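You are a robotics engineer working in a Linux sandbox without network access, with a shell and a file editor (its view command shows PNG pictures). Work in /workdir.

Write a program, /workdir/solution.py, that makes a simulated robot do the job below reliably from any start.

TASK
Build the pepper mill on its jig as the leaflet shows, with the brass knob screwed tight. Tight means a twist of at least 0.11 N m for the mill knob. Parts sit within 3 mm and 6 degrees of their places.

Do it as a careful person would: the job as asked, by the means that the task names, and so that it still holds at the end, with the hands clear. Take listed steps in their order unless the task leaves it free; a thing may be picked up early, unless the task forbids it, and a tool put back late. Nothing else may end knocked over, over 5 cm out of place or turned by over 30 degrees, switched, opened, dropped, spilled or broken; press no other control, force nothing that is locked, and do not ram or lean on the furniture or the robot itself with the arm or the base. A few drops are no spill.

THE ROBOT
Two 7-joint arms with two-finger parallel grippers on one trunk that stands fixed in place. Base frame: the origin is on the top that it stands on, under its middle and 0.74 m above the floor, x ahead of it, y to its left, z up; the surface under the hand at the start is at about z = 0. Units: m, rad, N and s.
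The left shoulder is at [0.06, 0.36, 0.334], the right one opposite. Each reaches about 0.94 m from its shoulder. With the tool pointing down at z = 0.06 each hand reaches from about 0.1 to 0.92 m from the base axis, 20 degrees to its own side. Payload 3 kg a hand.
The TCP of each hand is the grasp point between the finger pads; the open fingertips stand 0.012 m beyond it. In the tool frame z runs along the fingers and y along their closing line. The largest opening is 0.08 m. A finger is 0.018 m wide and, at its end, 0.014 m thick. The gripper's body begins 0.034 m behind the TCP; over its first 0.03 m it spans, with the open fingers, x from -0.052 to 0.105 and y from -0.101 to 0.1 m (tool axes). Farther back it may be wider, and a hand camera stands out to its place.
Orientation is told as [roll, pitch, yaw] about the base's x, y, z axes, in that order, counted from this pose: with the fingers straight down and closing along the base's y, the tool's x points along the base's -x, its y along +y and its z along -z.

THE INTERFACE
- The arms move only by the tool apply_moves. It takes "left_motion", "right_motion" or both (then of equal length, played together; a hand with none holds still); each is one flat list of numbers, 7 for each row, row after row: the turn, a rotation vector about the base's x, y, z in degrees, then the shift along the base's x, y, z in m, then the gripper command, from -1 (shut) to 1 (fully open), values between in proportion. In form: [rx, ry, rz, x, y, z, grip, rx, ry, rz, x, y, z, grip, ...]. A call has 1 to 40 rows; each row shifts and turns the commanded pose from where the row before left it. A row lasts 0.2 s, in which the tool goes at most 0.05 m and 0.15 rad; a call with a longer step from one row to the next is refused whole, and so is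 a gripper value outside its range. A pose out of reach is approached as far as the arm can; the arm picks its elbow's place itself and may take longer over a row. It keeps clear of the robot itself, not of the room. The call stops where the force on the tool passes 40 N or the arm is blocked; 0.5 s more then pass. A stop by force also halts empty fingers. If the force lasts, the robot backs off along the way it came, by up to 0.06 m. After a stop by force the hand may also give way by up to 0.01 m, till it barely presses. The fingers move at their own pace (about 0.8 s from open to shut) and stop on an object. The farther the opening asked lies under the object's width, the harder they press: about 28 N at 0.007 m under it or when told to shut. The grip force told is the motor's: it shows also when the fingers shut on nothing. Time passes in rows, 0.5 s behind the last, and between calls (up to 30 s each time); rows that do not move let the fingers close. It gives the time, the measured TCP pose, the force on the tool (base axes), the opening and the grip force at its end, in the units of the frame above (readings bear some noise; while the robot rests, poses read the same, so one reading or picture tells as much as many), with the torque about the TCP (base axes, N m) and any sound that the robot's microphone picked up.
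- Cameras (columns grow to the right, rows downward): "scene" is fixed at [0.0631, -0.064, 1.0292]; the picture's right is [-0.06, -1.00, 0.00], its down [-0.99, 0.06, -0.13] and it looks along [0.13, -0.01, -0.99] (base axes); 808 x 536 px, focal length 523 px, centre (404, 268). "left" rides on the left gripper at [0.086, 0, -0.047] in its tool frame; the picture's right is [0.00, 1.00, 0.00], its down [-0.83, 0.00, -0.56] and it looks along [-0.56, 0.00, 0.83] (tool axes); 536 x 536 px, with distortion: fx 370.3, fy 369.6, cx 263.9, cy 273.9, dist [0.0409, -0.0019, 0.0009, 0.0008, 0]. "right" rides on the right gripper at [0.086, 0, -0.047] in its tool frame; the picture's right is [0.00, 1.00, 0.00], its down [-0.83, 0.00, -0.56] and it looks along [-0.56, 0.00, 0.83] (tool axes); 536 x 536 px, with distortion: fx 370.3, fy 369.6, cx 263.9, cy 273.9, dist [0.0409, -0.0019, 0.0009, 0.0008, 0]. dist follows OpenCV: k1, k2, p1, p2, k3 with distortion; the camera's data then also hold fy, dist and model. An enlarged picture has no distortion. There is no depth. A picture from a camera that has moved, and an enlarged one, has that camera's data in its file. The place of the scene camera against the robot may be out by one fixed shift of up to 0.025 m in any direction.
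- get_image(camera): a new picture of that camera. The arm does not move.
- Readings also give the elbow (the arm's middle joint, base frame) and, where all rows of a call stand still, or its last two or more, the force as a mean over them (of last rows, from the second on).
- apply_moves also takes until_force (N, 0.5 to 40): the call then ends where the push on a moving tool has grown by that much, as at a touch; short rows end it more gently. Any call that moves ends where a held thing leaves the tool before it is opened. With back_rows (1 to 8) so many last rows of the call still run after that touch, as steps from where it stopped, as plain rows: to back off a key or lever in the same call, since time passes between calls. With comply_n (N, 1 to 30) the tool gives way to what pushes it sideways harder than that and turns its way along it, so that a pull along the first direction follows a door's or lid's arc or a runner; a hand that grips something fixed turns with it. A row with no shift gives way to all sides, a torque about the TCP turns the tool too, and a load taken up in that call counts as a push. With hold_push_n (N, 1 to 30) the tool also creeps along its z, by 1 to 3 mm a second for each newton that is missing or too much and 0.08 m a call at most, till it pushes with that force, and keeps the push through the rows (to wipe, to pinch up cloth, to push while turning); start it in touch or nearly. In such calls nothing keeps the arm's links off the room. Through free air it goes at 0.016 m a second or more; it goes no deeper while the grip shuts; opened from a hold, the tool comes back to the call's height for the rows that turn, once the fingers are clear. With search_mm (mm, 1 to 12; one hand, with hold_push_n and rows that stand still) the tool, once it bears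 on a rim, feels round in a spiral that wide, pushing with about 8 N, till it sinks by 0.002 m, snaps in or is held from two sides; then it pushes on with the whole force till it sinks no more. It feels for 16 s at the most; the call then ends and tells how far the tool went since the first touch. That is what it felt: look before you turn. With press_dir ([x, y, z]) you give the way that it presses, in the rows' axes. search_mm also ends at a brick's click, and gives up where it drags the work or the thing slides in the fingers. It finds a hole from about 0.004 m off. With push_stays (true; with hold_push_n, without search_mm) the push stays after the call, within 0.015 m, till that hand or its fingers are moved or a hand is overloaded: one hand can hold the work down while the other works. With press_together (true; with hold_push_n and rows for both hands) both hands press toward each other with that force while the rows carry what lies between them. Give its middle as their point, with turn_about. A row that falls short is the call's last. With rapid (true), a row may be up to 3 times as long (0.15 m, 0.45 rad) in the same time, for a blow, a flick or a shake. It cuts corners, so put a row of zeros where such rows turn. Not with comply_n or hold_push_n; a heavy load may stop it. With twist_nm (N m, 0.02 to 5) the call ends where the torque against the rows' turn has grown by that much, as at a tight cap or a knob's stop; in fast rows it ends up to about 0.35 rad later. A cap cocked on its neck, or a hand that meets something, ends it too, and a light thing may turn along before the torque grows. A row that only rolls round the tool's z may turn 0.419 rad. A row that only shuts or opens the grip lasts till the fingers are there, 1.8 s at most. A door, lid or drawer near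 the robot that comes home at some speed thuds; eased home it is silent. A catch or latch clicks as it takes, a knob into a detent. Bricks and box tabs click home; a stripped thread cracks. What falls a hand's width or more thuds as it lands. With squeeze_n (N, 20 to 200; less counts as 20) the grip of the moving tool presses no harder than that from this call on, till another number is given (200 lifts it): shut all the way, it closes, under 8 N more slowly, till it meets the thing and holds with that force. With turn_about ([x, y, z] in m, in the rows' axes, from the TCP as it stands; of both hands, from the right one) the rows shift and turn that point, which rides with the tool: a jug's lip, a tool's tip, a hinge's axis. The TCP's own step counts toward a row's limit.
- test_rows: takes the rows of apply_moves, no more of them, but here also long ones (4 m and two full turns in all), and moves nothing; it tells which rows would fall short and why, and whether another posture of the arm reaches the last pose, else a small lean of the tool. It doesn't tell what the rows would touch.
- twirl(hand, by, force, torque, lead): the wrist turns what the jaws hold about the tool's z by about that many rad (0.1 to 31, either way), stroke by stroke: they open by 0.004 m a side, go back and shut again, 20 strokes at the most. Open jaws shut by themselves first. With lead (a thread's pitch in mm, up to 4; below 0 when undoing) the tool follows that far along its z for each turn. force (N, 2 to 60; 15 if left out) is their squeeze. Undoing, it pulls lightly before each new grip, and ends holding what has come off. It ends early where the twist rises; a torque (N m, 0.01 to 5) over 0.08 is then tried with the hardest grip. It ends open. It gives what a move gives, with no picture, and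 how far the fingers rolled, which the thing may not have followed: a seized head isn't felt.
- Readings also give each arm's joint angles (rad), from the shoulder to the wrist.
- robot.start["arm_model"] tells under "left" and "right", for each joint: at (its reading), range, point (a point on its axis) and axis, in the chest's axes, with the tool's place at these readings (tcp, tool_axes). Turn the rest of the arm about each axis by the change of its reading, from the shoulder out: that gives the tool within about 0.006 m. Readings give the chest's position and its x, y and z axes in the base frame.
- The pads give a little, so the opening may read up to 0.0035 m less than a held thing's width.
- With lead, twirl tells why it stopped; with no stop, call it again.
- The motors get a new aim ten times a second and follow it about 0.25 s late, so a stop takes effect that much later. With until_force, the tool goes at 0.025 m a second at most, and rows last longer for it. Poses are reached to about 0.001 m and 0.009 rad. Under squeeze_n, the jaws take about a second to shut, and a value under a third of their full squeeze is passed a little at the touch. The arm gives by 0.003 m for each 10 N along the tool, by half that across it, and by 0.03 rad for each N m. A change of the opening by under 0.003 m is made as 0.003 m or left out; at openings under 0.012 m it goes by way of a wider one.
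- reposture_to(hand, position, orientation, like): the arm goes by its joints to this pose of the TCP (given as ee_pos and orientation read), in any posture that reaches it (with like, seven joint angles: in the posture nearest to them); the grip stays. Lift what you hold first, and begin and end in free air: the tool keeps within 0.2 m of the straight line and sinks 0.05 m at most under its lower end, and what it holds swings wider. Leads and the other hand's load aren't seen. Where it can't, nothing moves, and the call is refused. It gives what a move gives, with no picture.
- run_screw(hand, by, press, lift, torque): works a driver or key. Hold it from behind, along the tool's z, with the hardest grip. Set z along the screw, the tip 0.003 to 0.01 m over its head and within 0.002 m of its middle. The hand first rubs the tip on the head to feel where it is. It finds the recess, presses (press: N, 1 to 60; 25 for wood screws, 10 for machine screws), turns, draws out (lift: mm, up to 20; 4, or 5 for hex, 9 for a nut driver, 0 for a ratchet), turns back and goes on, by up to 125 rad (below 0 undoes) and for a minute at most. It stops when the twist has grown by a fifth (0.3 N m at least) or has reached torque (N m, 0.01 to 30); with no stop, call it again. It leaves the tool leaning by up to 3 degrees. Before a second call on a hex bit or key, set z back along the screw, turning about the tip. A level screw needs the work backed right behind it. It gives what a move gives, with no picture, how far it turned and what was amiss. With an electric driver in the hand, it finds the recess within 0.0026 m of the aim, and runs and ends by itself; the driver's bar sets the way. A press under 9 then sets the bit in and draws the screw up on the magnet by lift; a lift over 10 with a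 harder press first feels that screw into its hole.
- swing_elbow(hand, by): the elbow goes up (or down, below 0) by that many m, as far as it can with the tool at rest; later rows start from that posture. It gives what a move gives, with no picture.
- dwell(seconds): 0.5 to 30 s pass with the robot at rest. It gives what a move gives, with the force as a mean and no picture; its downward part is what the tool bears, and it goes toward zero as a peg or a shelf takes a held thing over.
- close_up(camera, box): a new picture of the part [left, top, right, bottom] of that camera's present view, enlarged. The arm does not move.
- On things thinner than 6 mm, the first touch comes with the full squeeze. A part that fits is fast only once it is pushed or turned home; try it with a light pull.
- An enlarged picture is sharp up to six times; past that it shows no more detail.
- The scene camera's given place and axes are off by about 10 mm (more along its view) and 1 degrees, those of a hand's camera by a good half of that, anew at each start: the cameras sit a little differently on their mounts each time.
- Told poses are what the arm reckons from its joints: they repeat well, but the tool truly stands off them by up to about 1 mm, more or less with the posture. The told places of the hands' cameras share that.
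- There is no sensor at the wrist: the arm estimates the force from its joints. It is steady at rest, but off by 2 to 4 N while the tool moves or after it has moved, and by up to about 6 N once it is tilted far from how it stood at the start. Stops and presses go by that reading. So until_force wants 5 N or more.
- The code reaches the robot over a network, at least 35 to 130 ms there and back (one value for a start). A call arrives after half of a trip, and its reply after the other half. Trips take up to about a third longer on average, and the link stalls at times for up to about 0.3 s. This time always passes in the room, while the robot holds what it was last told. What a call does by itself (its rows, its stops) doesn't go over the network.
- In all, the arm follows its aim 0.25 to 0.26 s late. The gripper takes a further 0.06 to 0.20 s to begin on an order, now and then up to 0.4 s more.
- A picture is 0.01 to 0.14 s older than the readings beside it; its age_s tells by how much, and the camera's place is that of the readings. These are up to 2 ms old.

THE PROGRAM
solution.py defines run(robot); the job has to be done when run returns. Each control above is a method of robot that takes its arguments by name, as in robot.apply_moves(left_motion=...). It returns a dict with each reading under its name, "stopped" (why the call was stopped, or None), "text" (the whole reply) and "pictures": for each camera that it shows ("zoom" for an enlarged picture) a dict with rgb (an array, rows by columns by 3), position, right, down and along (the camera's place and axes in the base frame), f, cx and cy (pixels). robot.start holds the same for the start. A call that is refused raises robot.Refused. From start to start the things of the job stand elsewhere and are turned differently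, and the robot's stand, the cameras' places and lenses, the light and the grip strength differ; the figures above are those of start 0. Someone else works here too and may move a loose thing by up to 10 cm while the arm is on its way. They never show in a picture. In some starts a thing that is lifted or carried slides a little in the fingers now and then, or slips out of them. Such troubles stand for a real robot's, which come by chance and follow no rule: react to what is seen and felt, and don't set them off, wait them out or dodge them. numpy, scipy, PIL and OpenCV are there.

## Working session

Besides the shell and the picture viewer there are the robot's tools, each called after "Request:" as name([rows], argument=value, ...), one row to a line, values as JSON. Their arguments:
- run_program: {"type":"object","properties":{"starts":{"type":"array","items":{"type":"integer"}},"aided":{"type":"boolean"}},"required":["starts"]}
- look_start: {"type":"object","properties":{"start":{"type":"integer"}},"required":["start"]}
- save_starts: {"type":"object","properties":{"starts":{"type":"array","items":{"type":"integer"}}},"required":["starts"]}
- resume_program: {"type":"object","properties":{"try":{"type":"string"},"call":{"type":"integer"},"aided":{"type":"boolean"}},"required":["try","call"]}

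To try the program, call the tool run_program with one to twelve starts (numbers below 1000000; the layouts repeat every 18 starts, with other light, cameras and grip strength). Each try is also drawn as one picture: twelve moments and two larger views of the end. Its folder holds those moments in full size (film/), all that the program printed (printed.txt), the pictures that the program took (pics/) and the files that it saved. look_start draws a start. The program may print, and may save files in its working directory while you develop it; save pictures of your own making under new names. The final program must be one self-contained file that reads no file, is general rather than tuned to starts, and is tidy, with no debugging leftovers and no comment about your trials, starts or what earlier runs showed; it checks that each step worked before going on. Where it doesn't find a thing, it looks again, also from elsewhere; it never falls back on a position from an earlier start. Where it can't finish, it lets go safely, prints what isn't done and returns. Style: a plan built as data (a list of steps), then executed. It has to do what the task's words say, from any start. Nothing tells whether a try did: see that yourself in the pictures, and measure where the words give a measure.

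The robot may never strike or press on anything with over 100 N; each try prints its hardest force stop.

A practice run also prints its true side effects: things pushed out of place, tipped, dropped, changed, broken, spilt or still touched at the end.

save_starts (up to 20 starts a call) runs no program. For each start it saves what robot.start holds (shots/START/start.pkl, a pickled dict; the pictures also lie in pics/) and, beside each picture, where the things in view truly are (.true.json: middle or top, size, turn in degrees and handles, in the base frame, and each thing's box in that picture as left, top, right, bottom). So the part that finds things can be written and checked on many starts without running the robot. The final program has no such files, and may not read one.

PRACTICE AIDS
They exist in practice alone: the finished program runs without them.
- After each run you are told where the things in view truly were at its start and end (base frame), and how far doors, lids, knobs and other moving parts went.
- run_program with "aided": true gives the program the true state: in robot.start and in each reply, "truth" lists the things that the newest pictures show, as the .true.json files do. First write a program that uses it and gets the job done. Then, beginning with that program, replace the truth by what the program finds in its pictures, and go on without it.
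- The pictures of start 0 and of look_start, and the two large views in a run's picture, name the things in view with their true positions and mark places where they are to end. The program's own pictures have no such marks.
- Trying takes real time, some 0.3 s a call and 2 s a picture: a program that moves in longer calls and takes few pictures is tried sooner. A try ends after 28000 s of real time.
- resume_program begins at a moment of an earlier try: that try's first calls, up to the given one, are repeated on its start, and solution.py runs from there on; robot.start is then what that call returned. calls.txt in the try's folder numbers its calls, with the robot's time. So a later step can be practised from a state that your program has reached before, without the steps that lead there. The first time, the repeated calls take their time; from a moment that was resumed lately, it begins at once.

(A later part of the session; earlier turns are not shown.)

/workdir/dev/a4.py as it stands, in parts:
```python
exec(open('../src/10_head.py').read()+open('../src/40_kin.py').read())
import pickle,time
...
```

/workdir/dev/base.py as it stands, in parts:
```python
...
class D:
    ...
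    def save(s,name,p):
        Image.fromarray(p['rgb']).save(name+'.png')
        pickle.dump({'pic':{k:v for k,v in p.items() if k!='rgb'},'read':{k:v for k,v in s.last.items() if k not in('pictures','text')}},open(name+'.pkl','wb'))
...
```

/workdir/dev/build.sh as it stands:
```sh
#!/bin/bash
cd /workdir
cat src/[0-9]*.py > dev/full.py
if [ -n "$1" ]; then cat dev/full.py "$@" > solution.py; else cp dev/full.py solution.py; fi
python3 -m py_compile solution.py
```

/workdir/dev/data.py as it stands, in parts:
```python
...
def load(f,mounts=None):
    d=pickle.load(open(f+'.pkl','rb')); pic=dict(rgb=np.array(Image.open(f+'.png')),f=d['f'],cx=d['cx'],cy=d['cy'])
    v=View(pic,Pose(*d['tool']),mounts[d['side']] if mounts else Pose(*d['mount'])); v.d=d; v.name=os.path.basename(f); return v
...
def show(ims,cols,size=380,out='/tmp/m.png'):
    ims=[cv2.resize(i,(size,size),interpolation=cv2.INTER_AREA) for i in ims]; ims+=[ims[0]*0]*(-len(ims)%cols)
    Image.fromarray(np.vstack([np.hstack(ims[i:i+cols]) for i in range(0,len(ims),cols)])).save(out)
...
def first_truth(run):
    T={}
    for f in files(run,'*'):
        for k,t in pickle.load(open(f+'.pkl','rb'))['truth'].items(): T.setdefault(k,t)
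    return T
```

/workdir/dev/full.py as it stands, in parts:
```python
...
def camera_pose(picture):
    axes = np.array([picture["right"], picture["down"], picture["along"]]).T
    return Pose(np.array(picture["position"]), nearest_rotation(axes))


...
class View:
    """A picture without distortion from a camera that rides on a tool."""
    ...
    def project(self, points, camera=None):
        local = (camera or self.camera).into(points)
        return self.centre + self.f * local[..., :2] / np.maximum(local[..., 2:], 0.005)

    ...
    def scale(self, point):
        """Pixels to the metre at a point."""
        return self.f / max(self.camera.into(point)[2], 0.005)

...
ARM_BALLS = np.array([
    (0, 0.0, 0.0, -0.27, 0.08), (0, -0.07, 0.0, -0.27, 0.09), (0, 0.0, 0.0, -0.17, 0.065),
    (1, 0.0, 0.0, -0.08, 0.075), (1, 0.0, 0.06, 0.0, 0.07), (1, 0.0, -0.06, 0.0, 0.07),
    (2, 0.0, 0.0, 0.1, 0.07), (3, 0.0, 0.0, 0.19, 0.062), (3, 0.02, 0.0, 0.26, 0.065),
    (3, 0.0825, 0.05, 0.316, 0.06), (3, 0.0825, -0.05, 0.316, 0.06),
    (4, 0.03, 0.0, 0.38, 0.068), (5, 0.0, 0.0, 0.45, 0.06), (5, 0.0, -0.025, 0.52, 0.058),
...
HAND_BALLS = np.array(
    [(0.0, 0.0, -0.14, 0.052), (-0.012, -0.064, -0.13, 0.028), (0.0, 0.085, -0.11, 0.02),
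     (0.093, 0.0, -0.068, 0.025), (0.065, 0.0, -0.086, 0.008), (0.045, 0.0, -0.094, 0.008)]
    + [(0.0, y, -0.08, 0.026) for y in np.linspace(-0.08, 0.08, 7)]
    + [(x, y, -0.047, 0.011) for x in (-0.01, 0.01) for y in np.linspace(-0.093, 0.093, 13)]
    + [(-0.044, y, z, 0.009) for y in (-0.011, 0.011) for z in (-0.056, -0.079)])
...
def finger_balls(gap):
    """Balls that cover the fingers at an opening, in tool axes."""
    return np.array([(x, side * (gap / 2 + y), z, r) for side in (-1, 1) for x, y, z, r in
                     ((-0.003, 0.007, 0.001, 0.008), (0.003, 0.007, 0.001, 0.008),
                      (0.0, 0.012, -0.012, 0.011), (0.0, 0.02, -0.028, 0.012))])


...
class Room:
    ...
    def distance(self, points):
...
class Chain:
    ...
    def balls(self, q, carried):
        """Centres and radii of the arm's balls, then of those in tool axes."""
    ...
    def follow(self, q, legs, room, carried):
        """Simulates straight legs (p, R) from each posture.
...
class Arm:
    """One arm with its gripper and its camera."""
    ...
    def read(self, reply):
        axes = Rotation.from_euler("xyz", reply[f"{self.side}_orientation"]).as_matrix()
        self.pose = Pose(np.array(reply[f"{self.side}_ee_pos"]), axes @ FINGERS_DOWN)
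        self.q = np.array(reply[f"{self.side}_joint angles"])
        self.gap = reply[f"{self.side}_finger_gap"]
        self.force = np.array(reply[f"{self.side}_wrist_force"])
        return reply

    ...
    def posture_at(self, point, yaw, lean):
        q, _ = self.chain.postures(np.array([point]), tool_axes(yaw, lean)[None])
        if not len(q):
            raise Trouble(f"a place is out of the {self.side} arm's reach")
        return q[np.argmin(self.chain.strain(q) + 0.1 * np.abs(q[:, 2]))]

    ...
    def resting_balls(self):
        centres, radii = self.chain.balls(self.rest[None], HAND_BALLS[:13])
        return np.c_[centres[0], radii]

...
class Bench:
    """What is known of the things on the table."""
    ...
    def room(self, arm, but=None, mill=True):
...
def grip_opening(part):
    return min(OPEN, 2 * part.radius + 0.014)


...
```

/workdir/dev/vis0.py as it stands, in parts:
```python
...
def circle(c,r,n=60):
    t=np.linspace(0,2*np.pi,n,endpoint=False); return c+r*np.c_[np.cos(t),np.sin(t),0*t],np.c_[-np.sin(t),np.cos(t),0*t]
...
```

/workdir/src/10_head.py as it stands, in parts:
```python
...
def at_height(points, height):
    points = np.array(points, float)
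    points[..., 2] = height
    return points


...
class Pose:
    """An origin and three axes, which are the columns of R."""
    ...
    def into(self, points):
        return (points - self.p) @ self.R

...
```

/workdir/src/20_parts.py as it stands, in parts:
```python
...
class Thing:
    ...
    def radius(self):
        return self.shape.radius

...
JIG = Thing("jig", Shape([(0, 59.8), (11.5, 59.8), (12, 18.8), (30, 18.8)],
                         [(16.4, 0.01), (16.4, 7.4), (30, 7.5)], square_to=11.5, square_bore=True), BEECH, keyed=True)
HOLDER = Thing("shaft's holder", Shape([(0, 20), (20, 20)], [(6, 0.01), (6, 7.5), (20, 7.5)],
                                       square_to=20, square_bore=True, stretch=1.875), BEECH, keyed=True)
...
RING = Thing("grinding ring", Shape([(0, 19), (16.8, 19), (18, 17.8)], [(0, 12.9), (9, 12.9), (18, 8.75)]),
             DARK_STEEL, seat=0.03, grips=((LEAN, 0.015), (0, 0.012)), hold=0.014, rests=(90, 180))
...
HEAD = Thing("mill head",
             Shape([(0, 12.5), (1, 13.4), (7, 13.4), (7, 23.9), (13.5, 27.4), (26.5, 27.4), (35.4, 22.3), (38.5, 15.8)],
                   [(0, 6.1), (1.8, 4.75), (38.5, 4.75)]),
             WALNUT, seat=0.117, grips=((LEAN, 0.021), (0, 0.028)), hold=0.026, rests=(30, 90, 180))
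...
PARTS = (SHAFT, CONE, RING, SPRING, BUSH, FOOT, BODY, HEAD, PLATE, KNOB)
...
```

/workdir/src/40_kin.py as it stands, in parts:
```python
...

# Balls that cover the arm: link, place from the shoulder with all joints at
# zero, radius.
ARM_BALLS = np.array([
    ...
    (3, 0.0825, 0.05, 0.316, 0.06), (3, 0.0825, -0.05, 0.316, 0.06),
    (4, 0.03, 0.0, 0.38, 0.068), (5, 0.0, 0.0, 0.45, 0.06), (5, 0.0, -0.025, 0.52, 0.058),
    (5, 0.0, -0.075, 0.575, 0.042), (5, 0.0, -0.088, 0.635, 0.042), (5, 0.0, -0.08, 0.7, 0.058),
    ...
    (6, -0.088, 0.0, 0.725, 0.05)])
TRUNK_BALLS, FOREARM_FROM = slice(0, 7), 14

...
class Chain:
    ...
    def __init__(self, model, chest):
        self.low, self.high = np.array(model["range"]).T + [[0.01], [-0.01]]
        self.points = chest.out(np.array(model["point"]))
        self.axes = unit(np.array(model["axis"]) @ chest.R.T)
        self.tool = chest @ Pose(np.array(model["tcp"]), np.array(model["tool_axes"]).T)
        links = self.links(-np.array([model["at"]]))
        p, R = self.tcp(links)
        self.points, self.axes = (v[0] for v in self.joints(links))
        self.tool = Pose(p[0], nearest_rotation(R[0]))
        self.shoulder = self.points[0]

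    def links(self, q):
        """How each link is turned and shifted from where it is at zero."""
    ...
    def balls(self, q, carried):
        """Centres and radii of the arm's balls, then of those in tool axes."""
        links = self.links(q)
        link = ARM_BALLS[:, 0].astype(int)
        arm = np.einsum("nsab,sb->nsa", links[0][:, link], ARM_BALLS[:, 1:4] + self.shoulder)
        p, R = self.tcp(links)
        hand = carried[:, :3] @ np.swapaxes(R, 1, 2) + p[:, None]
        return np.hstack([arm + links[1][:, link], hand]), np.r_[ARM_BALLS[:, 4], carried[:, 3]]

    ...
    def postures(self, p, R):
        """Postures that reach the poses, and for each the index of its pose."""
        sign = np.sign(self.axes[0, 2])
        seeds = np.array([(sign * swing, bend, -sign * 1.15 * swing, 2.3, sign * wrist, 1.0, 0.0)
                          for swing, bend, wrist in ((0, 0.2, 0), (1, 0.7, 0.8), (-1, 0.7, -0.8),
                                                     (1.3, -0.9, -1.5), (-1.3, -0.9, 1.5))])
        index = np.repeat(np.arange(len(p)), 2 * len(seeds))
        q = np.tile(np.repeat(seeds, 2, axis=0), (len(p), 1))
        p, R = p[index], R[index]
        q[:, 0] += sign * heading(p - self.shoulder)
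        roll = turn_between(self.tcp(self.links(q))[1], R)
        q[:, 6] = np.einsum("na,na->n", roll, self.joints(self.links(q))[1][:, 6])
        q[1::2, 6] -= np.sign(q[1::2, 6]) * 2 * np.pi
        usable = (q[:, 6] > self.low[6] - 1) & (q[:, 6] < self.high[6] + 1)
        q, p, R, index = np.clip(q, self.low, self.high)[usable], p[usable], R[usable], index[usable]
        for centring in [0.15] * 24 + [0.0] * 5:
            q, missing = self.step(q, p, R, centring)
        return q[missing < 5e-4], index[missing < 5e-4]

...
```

View /tmp/m.png

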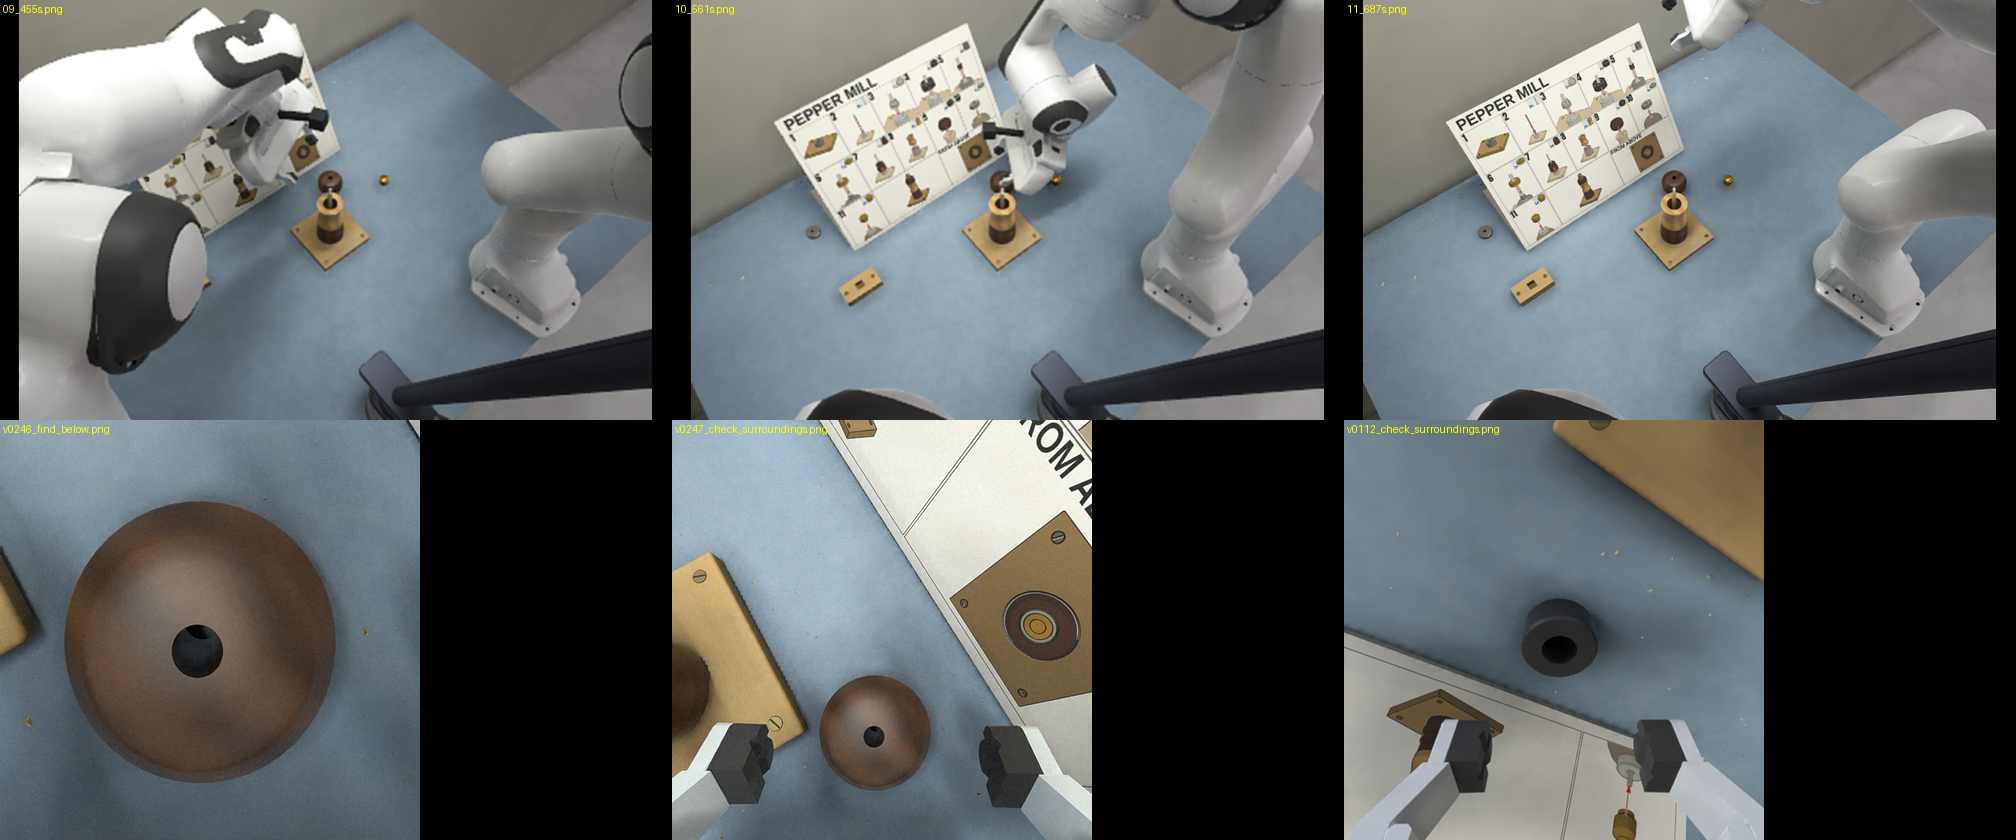

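```bash
cd /workdir; dev/build.sh dev/spy.py; cat > dev/t_touch.py <<'E'
from t_find import *
ALL={t.name:t for t in (*PARTS,JIG,HOLDER)}
class A: pass
def bench_of(d):
    arms=[]
    for s in CH:
        a=A(); a.chain=CH[s]; a.side=s; a.outward=1 if s=='left' else -1
        a.posture_at=lambda *x,a=a: Arm.posture_at(a,*x); a.rest=a.posture_at([0.33,0.55*a.outward,0.55],0.5*a.outward,0.0); a.resting_balls=lambda a=a: Arm.resting_balls(a); arms.append(a)
    arms[0].other,arms[1].other=arms[1],arms[0]
    b=Bench(arms); b.places={ALL[k]:Pose(*p) for k,p in d['places'].items()}; b.built=[ALL[k] for k in d['built']]; b.leaflet=Pose(*d['leaflet'])
    return b,arms
if __name__=='__main__':
  for f,part,z in(('runs/011_start2/v0247_check_surroundings',HEAD,.0274),('runs/011_start0/v0112_check_surroundings',RING,.0173)):
    v=load('/workdir/'+f); d=v.d; b,arms=bench_of(d); a=arms[d['side']=='right']; room=b.room(a,part)
    print(f,{k:t['centre'] for k,t in first_truth(f.split('/')[1]).items() if 'leaf' in k}, b.leaflet.p)
    q=np.array(d['q'])[None]
    for zz in (z+.02,z,z-.006):
        q,least,_=a.chain.follow(q,[(at_height(v.tool.p,zz)[None],v.tool.R[None])],room,finger_balls(grip_opening(part)))
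        c,r=a.chain.balls(q,np.vstack([HAND_BALLS,finger_balls(grip_opening(part))])); g=room.distance(c[0])-r; g[:7]=1
        print(zz,least,[(i,round(g[i],4),c[0][i].round(3)) for i in np.argsort(g)[:3]],len(ARM_BALLS),len(HAND_BALLS))
E
cd dev; python3 t_touch.py
```

```text
runs/011_start2/v0247_check_surroundings {'mill leaflet': [0.596, -0.081, 0.133]} [ 0.508 -0.077  0.   ]
0.0474 [0.015] [(np.int64(47), np.float64(0.0148), array([ 0.345, -0.181,  0.089])), (np.int64(34), np.float64(0.0243), array([ 0.338, -0.194,  0.076])), (np.int64(48), np.float64(0.0251), array([ 0.358, -0.189,  0.089]))] 21 43
0.0274 [0.005] [(np.int64(64), np.float64(0.0053), array([ 0.401, -0.188,  0.025])), (np.int64(65), np.float64(0.0096), array([ 0.403, -0.184,  0.029])), (np.int64(47), np.float64(0.0115), array([ 0.345, -0.181,  0.069]))] 21 43
0.021400000000000002 [-0.001] [(np.int64(64), np.float64(-0.0007), array([ 0.401, -0.188,  0.019])), (np.int64(65), np.float64(0.0037), array([ 0.403, -0.184,  0.023])), (np.int64(66), np.float64(0.008), array([ 0.393, -0.191,  0.03 ]))] 21 43
runs/011_start0/v0112_check_surroundings {'mill leaflet': [0.624, -0.16, 0.133]} [ 0.534 -0.161  0.   ]
0.0373 [0.025] [(np.int64(34), np.float64(0.0254), array([ 0.529, -0.166,  0.085])), (np.int64(35), np.float64(0.0322), array([ 0.521, -0.153,  0.085])), (np.int64(64), np.float64(0.0382), array([ 0.493, -0.118,  0.036]))] 21 43
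0.0173 [0.016] [(np.int64(34), np.float64(0.0163), array([ 0.529, -0.166,  0.065])), (np.int64(35), np.float64(0.0231), array([ 0.521, -0.153,  0.065])), (np.int64(64), np.float64(0.0291), array([ 0.493, -0.118,  0.016]))] 21 43
0.0113 [0.014] [(np.int64(34), np.float64(0.0136), array([ 0.529, -0.166,  0.059])), (np.int64(35), np.float64(0.0204), array([ 0.521, -0.153,  0.059])), (np.int64(64), np.float64(0.0263), array([ 0.493, -0.118,  0.01 ]))] 21 43
```

```bash
cd /workdir; sed -n 108,120p runs/011_start0/calls.txt | cut -c1-300; ls runs/011_start0/film; cd dev; cat >> t_touch.py <<'E'
    print(q.round(3), d['q'])
    c,r=a.chain.balls(q,HAND_BALLS); g=room.distance(c[0])-r
    for i in list(range(10,25)): print(i,c[0][i].round(3),r[i],g[i].round(3), b.leaflet.into(c[0][i]).round(3))
E
python3 t_touch.py | tail -17; cat /workdir/shots/0/pics/*scene.true.json | python3 -c "
import json,sys
T=json.load(sys.stdin); T=T if isinstance(T,list) else T['things']
for t in T:
    if 'leaf' in t['name'] or 'jig' in t['name']: print(t)"
```

```text
108 202.9 s close_up
109 205.2 s apply_moves
110 206.8 s apply_moves
111 207.0 s close_up
112 207.5 s close_up
113 208.8 s apply_moves
114 212.8 s apply_moves
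115 214.1 s apply_moves
116 215.1 s apply_moves
117 216.5 s apply_moves
118 218.5 s apply_moves
119 221.3 s apply_moves
120 222.7 s apply_moves
00_0s.png
01_28s.png
02_75s.png
03_99s.png
04_125s.png
05_162s.png
06_232s.png
07_295s.png
08_370s.png
09_460s.png
10_632s.png
11_808s.png
0.0113 [0.014] [(np.int64(34), np.float64(0.0136), array([ 0.529, -0.166,  0.059])), (np.int64(35), np.float64(0.0204), array([ 0.521, -0.153,  0.059])), (np.int64(64), np.float64(0.0263), array([ 0.493, -0.118,  0.01 ]))] 21 43
[[ 0.546  0.515  0.022  2.368 -0.06   0.257  0.094]] [ 0.534  0.332  0.038  2.414 -0.044  0.394  0.08 ]
10 [ 0.28  -0.283  0.568] 0.06 0.31 [-0.255 -0.119  0.568]
11 [ 0.31  -0.204  0.52 ] 0.068 0.276 [-0.224 -0.041  0.52 ]
12 [ 0.349 -0.178  0.46 ] 0.06 0.237 [-0.185 -0.015  0.46 ]
13 [ 0.378 -0.189  0.392] 0.058 0.182 [-0.156 -0.026  0.392]
14 [ 0.419 -0.221  0.339] 0.042 0.18 [-0.115 -0.059  0.339]
15 [ 0.439 -0.223  0.282] 0.042 0.152 [-0.095 -0.061  0.282]
16 [ 0.448 -0.207  0.219] 0.058 0.104 [-0.086 -0.045  0.219]
17 [ 0.402 -0.142  0.218] 0.058 0.029 [-0.132  0.02   0.218]
18 [ 0.438 -0.116  0.218] 0.054 0.049 [-0.095  0.046  0.218]
19 [ 0.473 -0.091  0.253] 0.05 0.095 [-0.06   0.071  0.253]
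20 [ 0.473 -0.091  0.193] 0.05 0.074 [-0.06   0.071  0.193]
21 [ 0.473 -0.091  0.151] 0.052 0.064 [-0.059  0.071  0.151]
22 [ 0.516 -0.14   0.142] 0.028 0.046 [-0.017  0.021  0.142]
23 [ 0.431 -0.018  0.121] 0.02 0.08 [-0.101  0.144  0.121]
24 [ 0.393 -0.138  0.079] 0.025 0.043 [-0.14   0.024  0.079]
{'name': 'mill leaflet', 'centre': [0.624, -0.16, 0.133], 'size': [0.42, 0.193, 0.265], 'yaw': -88.0, 'tilt': 0, 'foot_top_z': [0.0, 0.265], 'box': [317, 0, 557, 121]}
```

```bash
cd /workdir; cat > dev/p_block.py <<'E'
import pickle
from PIL import Image
def run(robot):
    print(robot.start['text'][:1500])
    L,R=Arm(robot,'left') if 'arm_model' in robot.start else None,None
E
cat > /tmp/probe.py <<'E'
import pickle, numpy as np
def run(robot):
    s=robot.start
    print(s['text'][:1500]); print(list(s))
    r=robot.close_up(camera='scene',box=[300,60,560,260])
    pickle.dump({k:v for k,v in r.items()},open('a.pkl','wb'))
    r=robot.reposture_to(hand='left',position=[0.25,0.2,0.25],orientation=[0,0,-1.2])
    r=robot.apply_moves(left_motion=[0,0,0,0,0,0,1])
    r=robot.reposture_to(hand='left',position=[0.27,0.15,0.22],orientation=[-1.2,0,0])
    r=robot.get_image(camera='left')
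    pickle.dump({k:v for k,v in r.items()},open('b.pkl','wb'))
E
cp /tmp/probe.py solution.py
```

```text
(no output)
```

Request:
resume_program(try="runs/011_start0", call=114, aided=true)

```text
start 0: the program ran to its end; ended at 221 s after 5 calls; force stops 0; side effects: mill shaft is still touched; picture: runs/012_start0/film.png
truly, at the start (base frame, m): mill shaft middle [0.42, 0.21, 0.086], turned -90.0 degrees; grinding cone middle [0.274, 0.248, 0.009], turned 67.0 degrees; grinding ring middle [0.474, -0.092, 0.009], turned 122.0 degrees; guide bush middle [0.125, -0.146, 0.005], turned -6.0 degrees; mill foot middle [0.323, -0.219, 0.03], turned -60.0 degrees; mill body middle [0.285, 0.087, 0.03], turned -150.0 degrees; mill head middle [0.181, -0.268, 0.019], turned 142.0 degrees; drive plate middle [0.095, 0.186, 0.004], turned 54.0 degrees; mill knob middle [0.482, -0.321, 0.01], turned 93.0 degrees; mill leaflet middle [0.624, -0.16, 0.133], turned -88.0 degrees
truly, at the end (base frame, m): mill shaft middle [0.34, -0.08, 0.096], turned -90.0 degrees; grinding cone middle [0.34, -0.08, 0.039], turned 90.0 degrees; grinding ring middle [0.474, -0.092, 0.009], turned 122.0 degrees; spring middle [0.44, 0.053, 0.007], turned -28.0 degrees; guide bush middle [0.125, -0.146, 0.005], turned -6.0 degrees; mill foot middle [0.323, -0.219, 0.03], turned -60.0 degrees; mill body middle [0.285, 0.087, 0.03], turned -150.0 degrees; mill head middle [0.181, -0.268, 0.019], turned 142.0 degrees; drive plate middle [0.095, 0.186, 0.004], turned 54.0 degrees; mill leaflet middle [0.624, -0.16, 0.133], turned -88.0 degrees
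t: 212.8
left_ee_pos: [0.3303, 0.5504, 0.55]
left_orientation: [0.0, -0.002, 0.499]
left_wrist_force: [1.0, 0.2, 0.4]
left_torque: [0.22, 0.0, 0.18]
left_finger_gap: 0.0799
left_gripper_force: 0.0
left_joint angles: [-0.595, -0.668, -0.012, 2.131, -0.007, 1.677, -0.106]
left_elbow: [-0.0491, 0.2869, 0.6331]
right_ee_pos: [0.4761, -0.0916, 0.0172]
right_orientation: [0.003, -0.007, 0.52]
right_wrist_force: [1.2, 0.1, -1.7]
right_torque: [-0.1, 0.1, 0.05]
right_finger_gap: 0.0521
right_gripper_force: 0.1
right_joint angles: [0.559, 0.499, 0.01, 2.372, -0.01, 0.264, 0.059]
right_elbow: [0.2491, -0.24, 0.5721]
right joints allow a turn about the tool's z of: [2.793, -4.538]
the right forearm leant on something, up to 12 N
chest position: [0.0001, 0.0001, 0.334]
chest axes: [[1.0, 0.0, 0.0], [0.0, 1.0, 0.0], [0.0, 0.0, 1.0]]
stops so far: 1
stopped in row 18 (right hand): the arm was blocked (forearm on something outside); the commanded pose is now the measured one
['stopped', 'text', 't', 'left_ee_pos', 'left_orientation', 'left_wrist_force', 'left_torque', 'left_finger_gap', 'left_gripper_force', 'left_joint angles', 'left_elbow', 'right_ee_pos', 'right_orientation', 'right_wrist_force', 'right_torque', 'right_finger_gap', 'right_gripper_force', 'right_joint angles', 'right_elbow', "right joints allow a turn about the tool's z of", 'the right forearm leant on something, up to 12 N', 'chest position', 'chest axes', 'stops so far', 'stopped in row 18 (right hand)', 'truth', 'pictures', 'arm_model']
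```

```bash
cd /workdir/dev; cat > t_arm.py <<'E'
from t_find import *
ims=[]
for f,key in (('a','zoom'),('b','left')):
    r=pickle.load(open(f'/workdir/runs/012_start0/{f}.pkl','rb')); p=r['pictures'][key]
    v=View(p,camera_pose(p),Pose(np.zeros(3))); im=v.rgb.copy()
    c,rad=CH['right'].balls(np.array([r['right_joint angles']]),HAND_BALLS[:3])
    for i,(x,q) in enumerate(zip(c[0],rad)):
        if i<11: continue
        px=v.project(x); cv2.circle(im,tuple(int(a) for a in px),int(q*v.scale(x)),(255,0,0),1); cv2.putText(im,str(i),tuple(int(a) for a in px),0,.5,(0,0,255),1)
    ims.append(cv2.resize(im,(im.shape[1]*700//im.shape[0],700)))
Image.fromarray(np.hstack(ims)).save('/tmp/m.png')
for s in CH: print(s,CH[s].points-CH[s].shoulder,CH[s].axes,CH[s].tool)
E
python3 t_arm.py
```

```text
Traceback (most recent call last):
  File "/workdir/dev/t_arm.py", line 6, in <module>
    c,rad=CH['right'].balls(np.array([r['right_joint angles']]),HAND_BALLS[:3])
                                      ~^^^^^^^^^^^^^^^^^^^^^^
KeyError: 'right_joint angles'
```

View /tmp/m.png

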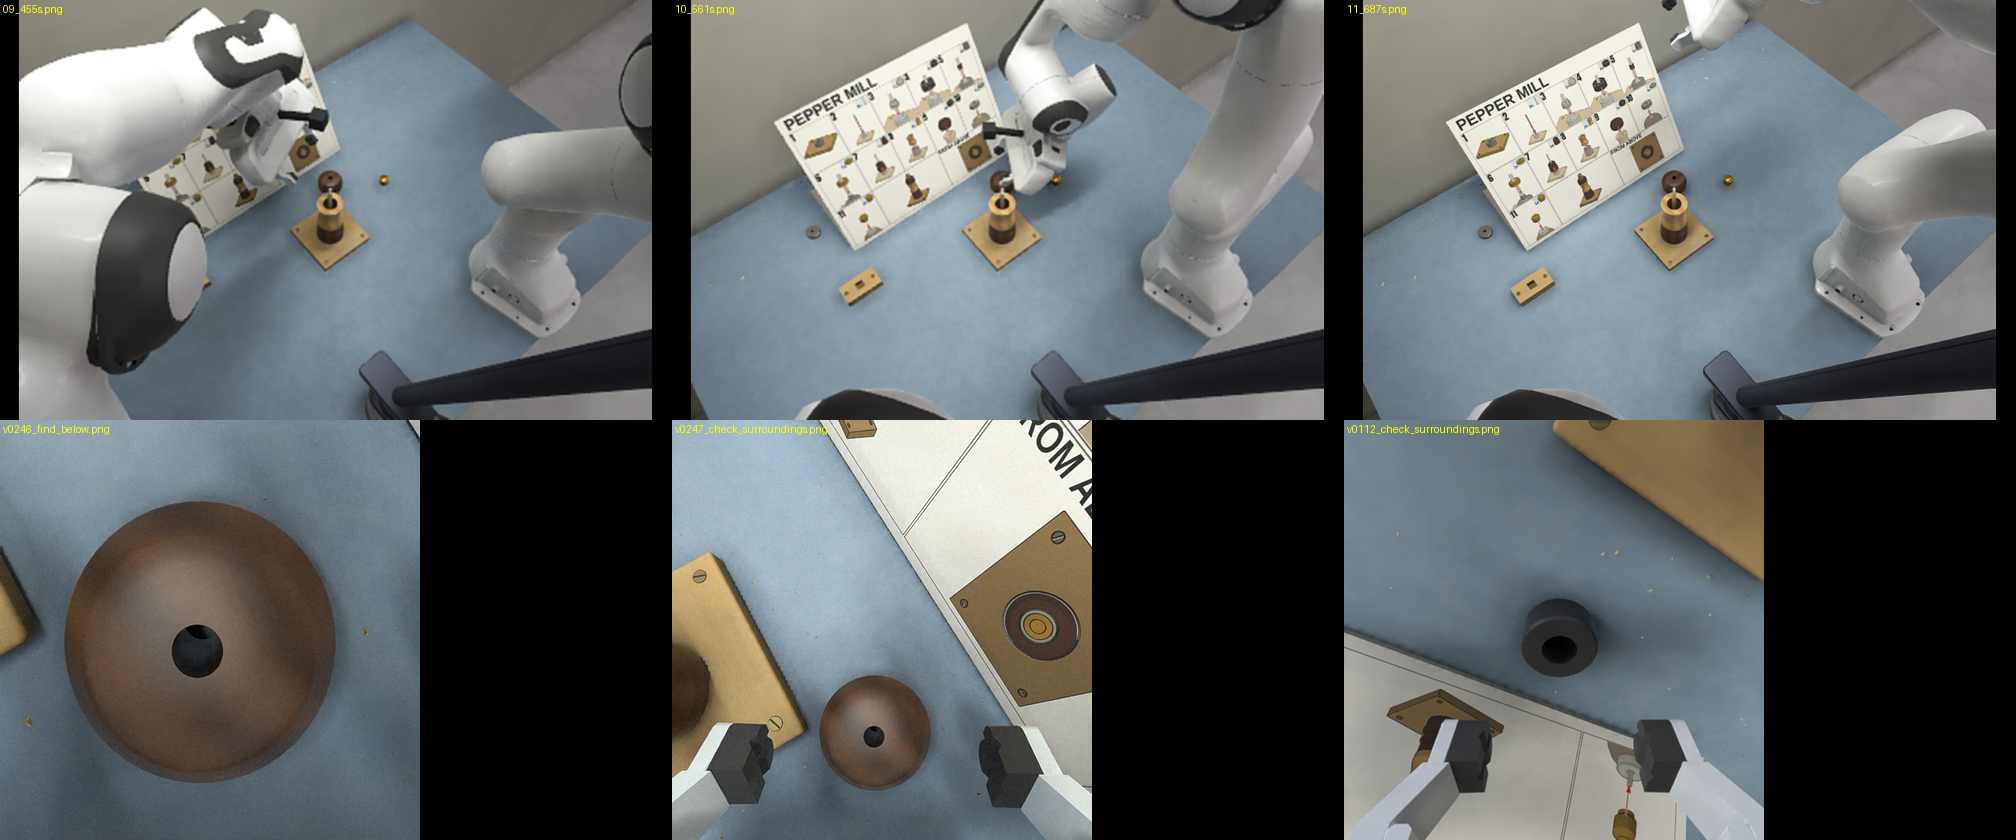

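```bash
cd /workdir/dev; sed -i "s/np.array(\[r\['right_joint angles'\]\])/np.array([[0.559, 0.499, 0.01, 2.372, -0.01, 0.264, 0.059]])/" t_arm.py; python3 t_arm.py
```

```text
left [[ 0.     0.     0.   ]
 [ 0.     0.     0.   ]
 [-0.    -0.     0.316]
 [ 0.083  0.     0.316]
 [-0.     0.     0.7  ]
 [-0.     0.     0.7  ]
 [-0.088  0.     0.807]] [[ 0.  0. -1.]
 [ 0.  1.  0.]
 [ 0.  0. -1.]
 [ 0.  1.  0.]
 [-0. -0. -1.]
 [ 0.  1. -0.]
 [-0.  0. -1.]] Pose(p=array([-0.028,  0.36 ,  1.241]), R=array([[ 1.,  0.,  0.],
       [-0.,  1., -0.],
       [-0.,  0.,  1.]]))
right [[ 0.     0.     0.   ]
 [ 0.    -0.     0.   ]
 [ 0.     0.     0.316]
 [ 0.082  0.     0.316]
 [ 0.    -0.     0.7  ]
 [ 0.    -0.     0.7  ]
 [-0.088  0.     0.807]] [[ 0.  0.  1.]
 [ 0.  1.  0.]
 [ 0. -0.  1.]
 [ 0.  1. -0.]
 [-0.  0.  1.]
 [ 0.  1. -0.]
 [ 0.  0.  1.]] Pose(p=array([-0.028, -0.36 ,  1.241]), R=array([[ 1.,  0.,  0.],
       [-0.,  1.,  0.],
       [-0., -0.,  1.]]))
```

View /tmp/m.png

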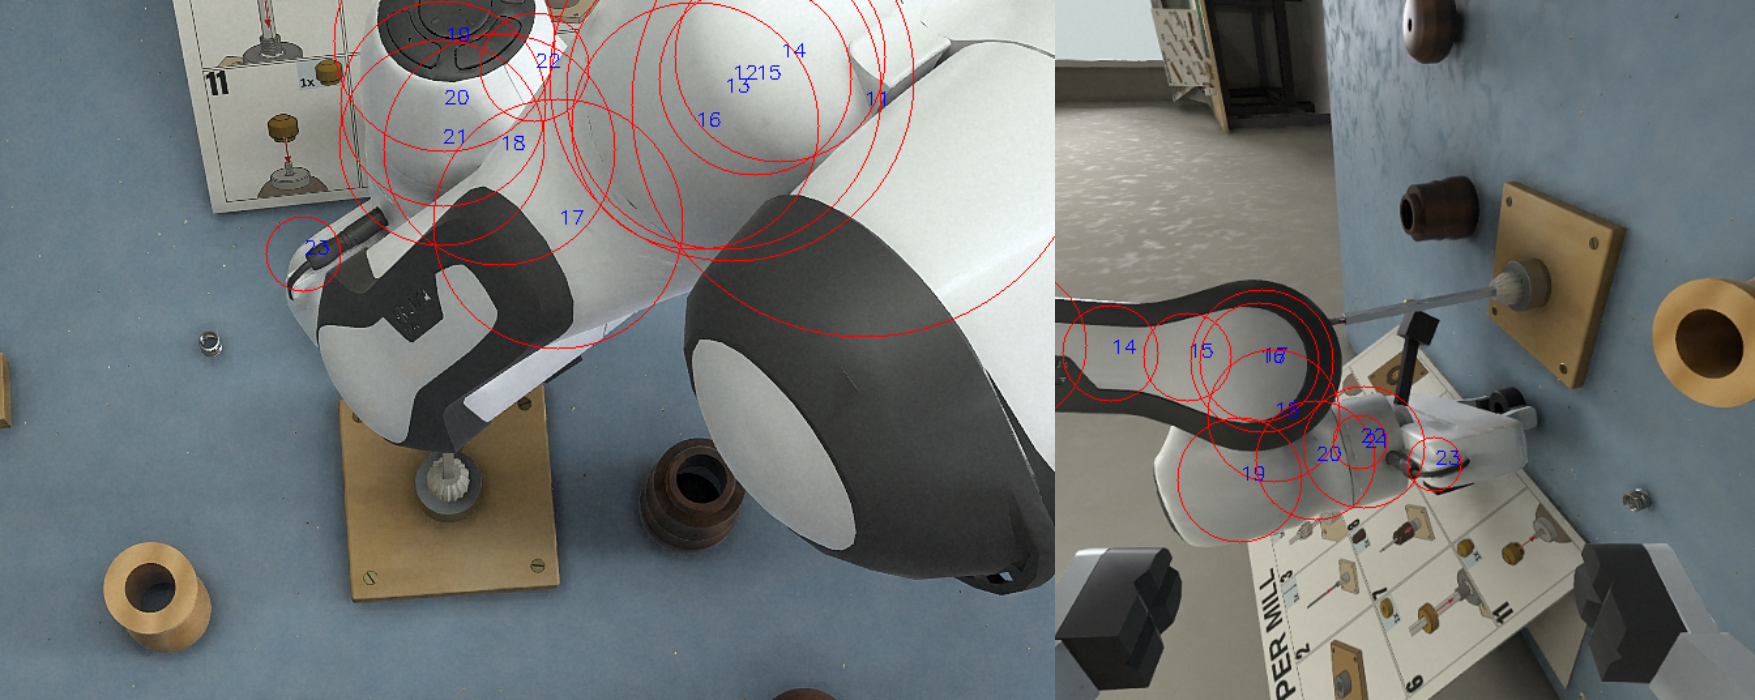

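```bash
cd /workdir; cat > solution.py <<'E'
import pickle, numpy as np
def run(robot):
    out=[]
    def snap(r,cam):
        p=robot.get_image(camera=cam)['pictures'][cam]; out.append((cam,p,r['left_joint angles'],r['right_joint angles'],r['left_finger_gap']))
    for a,b,s in(('left','right',1),('right','left',-1)):
        robot.reposture_to(hand=b,position=[0.35,-0.42*s,0.5],orientation=[1.35*s,0,0])
        for pos,ori in(([0.42,0.2*s,0.36],[0,0,0]),([0.42,0.2*s,0.36],[0,0.73,1.3*s]),([0.3,0.15*s,0.36],[0,0.73,-0.6*s])):
            try: r=robot.reposture_to(hand=a,position=pos,orientation=ori)
            except robot.Refused as e: print(e); continue
            snap(r,b); snap(r,'scene')
        robot.reposture_to(hand=a,position=[0.35,0.5*s,0.5],orientation=[0,0,0])
    pickle.dump(out,open('a.pkl','wb'))
E
```

```text
(no output)
```

Request:
run_program(starts=[0], aided=true)

```text
start 0: the program ran to its end; ended at 20 s after 22 calls; force stops 0; side effects: none; picture: runs/013_start0/film.png
truly, at the start (base frame, m): mill shaft middle [0.42, 0.21, 0.086], turned -90.0 degrees; grinding cone middle [0.274, 0.248, 0.009], turned 67.0 degrees; grinding ring middle [0.474, -0.092, 0.009], turned 122.0 degrees; guide bush middle [0.125, -0.146, 0.005], turned -6.0 degrees; mill foot middle [0.323, -0.219, 0.03], turned -60.0 degrees; mill body middle [0.285, 0.087, 0.03], turned -150.0 degrees; mill head middle [0.181, -0.268, 0.019], turned 142.0 degrees; drive plate middle [0.095, 0.186, 0.004], turned 54.0 degrees; mill knob middle [0.482, -0.321, 0.01], turned 93.0 degrees; mill leaflet middle [0.624, -0.16, 0.133], turned -88.0 degrees
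truly, at the end (base frame, m): mill shaft middle [0.42, 0.21, 0.086], turned -90.0 degrees; grinding cone middle [0.274, 0.248, 0.009], turned 67.0 degrees; grinding ring middle [0.474, -0.092, 0.009], turned 122.0 degrees; spring middle [0.44, 0.053, 0.007], turned -28.0 degrees; guide bush middle [0.125, -0.146, 0.005], turned -6.0 degrees; mill foot middle [0.323, -0.219, 0.03], turned -60.0 degrees; mill body middle [0.285, 0.087, 0.03], turned -150.0 degrees; mill head middle [0.181, -0.268, 0.019], turned 142.0 degrees; drive plate middle [0.095, 0.186, 0.004], turned 54.0 degrees; mill knob middle [0.482, -0.321, 0.01], turned 93.0 degrees
```

```bash
cd /workdir; python3 - <<'E'
import re
s=open('src/40_kin.py').read()
old=s[s.index('    (4, 0.03, 0.0, 0.38, 0.068)'):s.index('TRUNK_BALLS, FOREARM_FROM')]
new='''    (4, 0.03, 0.0, 0.38, 0.068), (5, 0.0, 0.0, 0.45, 0.06), (5, 0.0, 0.025, 0.52, 0.058),
    (5, 0.0, 0.075, 0.575, 0.045), (5, 0.0, 0.088, 0.635, 0.048), (5, 0.0, 0.08, 0.7, 0.062),
    (6, 0.0, 0.0, 0.7, 0.06), (6, -0.045, 0.0, 0.7, 0.056), (6, -0.088, 0.0, 0.652, 0.052),
    (6, -0.088, 0.0, 0.725, 0.05)])
'''
s=s.replace(old,new); open('src/40_kin.py','w').write(s)
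E
dev/build.sh dev/spy.py; cd dev; cat > t_arm.py <<'E'
from t_find import *
ims=[]
for cam,p,ql,qr,gap in pickle.load(open('/workdir/runs/013_start0/a.pkl','rb')):
    if cam=='scene': continue
    v=View(p,camera_pose(p),Pose(np.zeros(3))); im=v.rgb.copy()
    s,q=('left',ql) if cam=='right' else ('right',qr)
    c,rad=CH[s].balls(np.array([q]),HAND_BALLS)
    for i,(x,q) in enumerate(zip(c[0],rad)):
        px=v.project(x); cv2.circle(im,tuple(int(a) for a in px),int(q*v.scale(x)),(255,0,0),1)
        if 10<i<24: cv2.putText(im,str(i),tuple(int(a) for a in px),0,.4,(0,0,255),1)
    ims.append(im)
show(ims,3,600)
E
python3 t_arm.py
```

```text
(no output)
```

View /tmp/m.png

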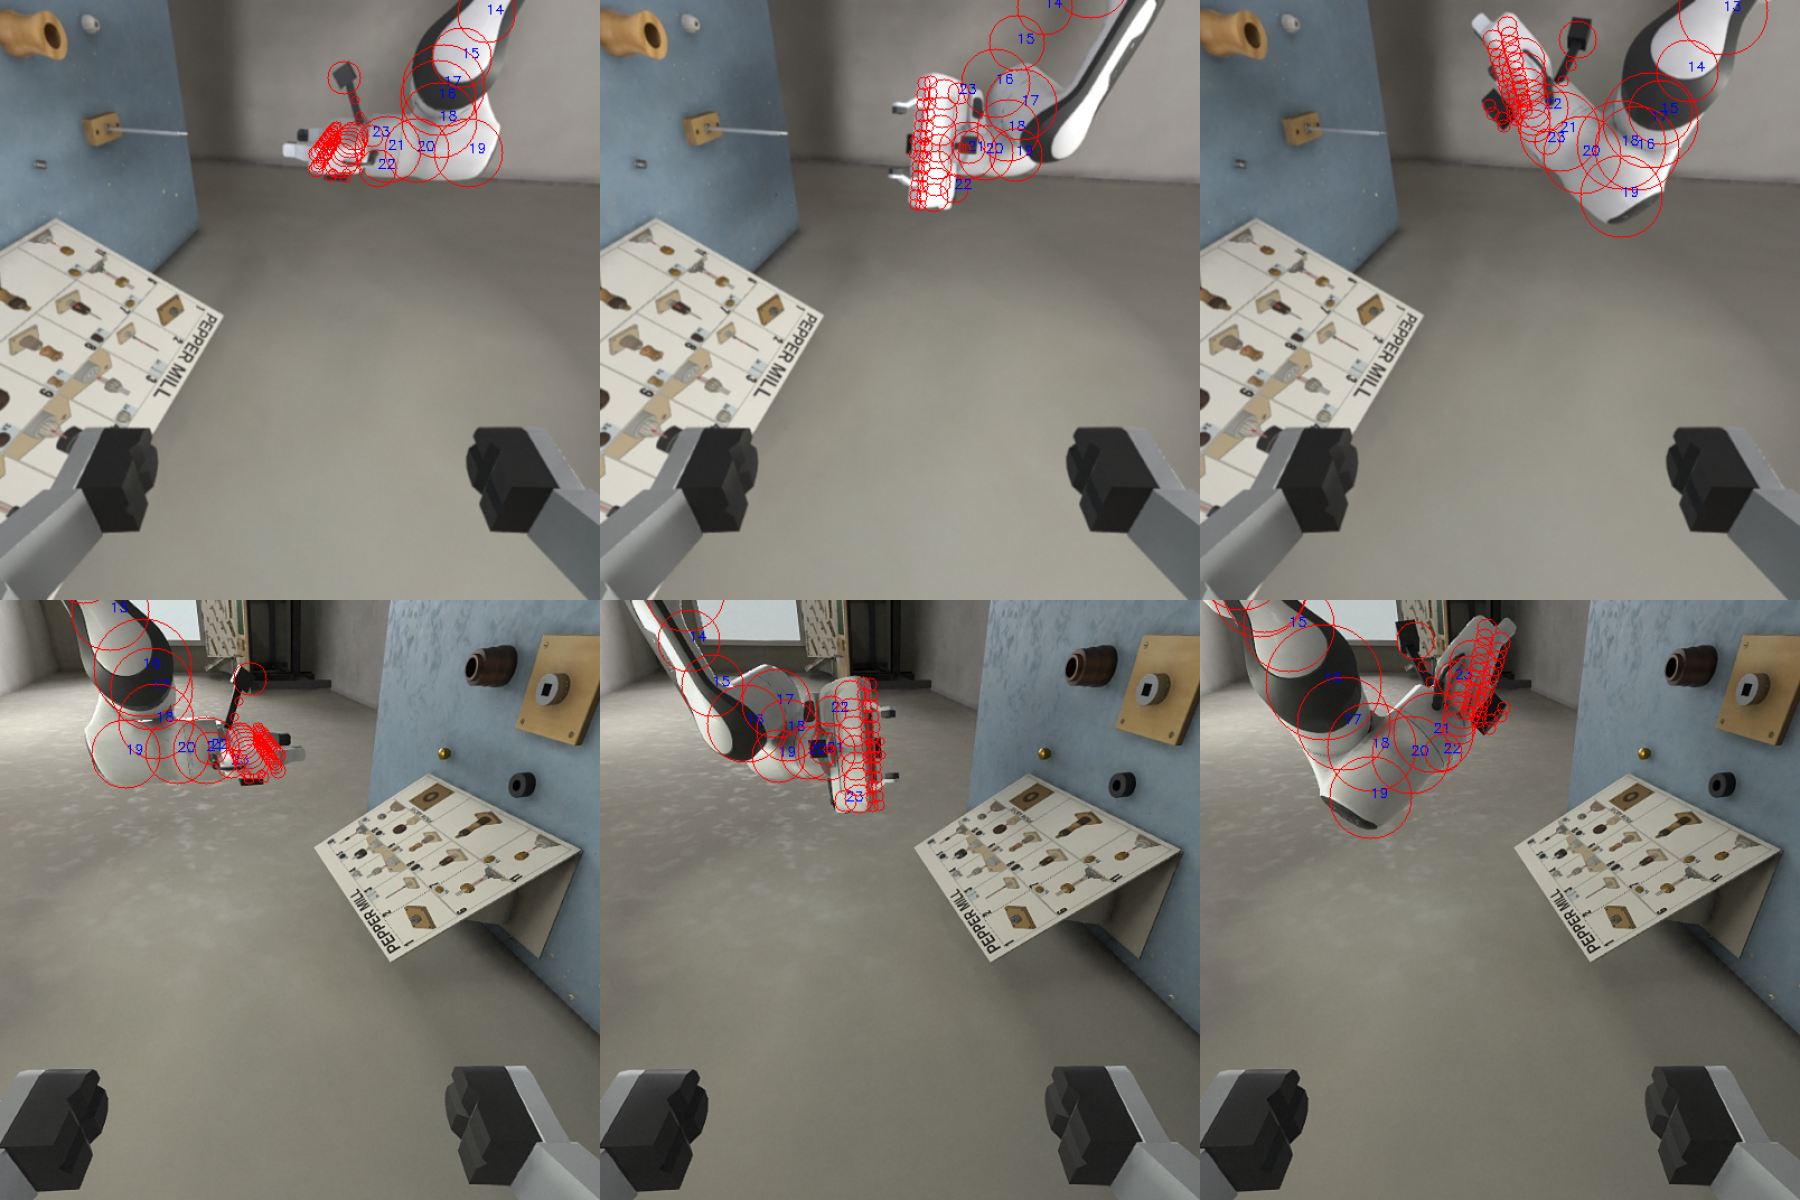

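```bash
cd /workdir; python3 - <<'E'
s=open('src/40_kin.py').read()
s=s.replace('''# Balls that cover the arm: link, place from the shoulder with all joints at
# zero, radius.''','''# Balls that cover the right arm: link, place from the shoulder with all joints
# at zero, radius. The left arm is its mirror image.''')
s=s.replace('''        self.shoulder = self.points[0]
''','''        self.shoulder = self.points[0]
        self.handedness = np.sign(self.axes[0, 2])
''')
s=s.replace('''        arm = np.einsum("nsab,sb->nsa", links[0][:, link], ARM_BALLS[:, 1:4] + self.shoulder)
''','''        at_zero = ARM_BALLS[:, 1:4] * [1, self.handedness, 1] + self.shoulder
        arm = np.einsum("nsab,sb->nsa", links[0][:, link], at_zero)
''')
s=s.replace("        sign = np.sign(self.axes[0, 2])\n","        sign = self.handedness\n")
open('src/40_kin.py','w').write(s)
E
dev/build.sh dev/spy.py; cd dev; cat > t_arm.py <<'E'
from t_find import *
ims=[]
for cam,p,ql,qr,gap in pickle.load(open('/workdir/runs/013_start0/a.pkl','rb')):
    if cam=='scene': continue
    v=View(p,camera_pose(p),Pose(np.zeros(3))); k=3; im=cv2.resize(v.rgb,None,fx=k,fy=k,interpolation=cv2.INTER_CUBIC)
    s,q=('left',ql) if cam=='right' else ('right',qr)
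    c,rad=CH[s].balls(np.array([q]),HAND_BALLS)
    for i,(x,q) in enumerate(zip(c[0],rad)):
        if i>26: continue
        px=v.project(x)*k; cv2.circle(im,tuple(int(a) for a in px),int(q*v.scale(x)*k),(255,0,0),1)
        if 10<i<24: cv2.putText(im,str(i),tuple(int(a) for a in px),0,.6,(0,0,255),1)
    m=(v.project(c[0][20])*k).astype(int); x0=np.clip(m[0]-330,0,1608-660); y0=np.clip(m[1]-380,0,1608-660)
    ims.append(im[y0:y0+660,x0:x0+660])
show(ims,3,600)
E
python3 t_arm.py
```

```text
(no output)
```

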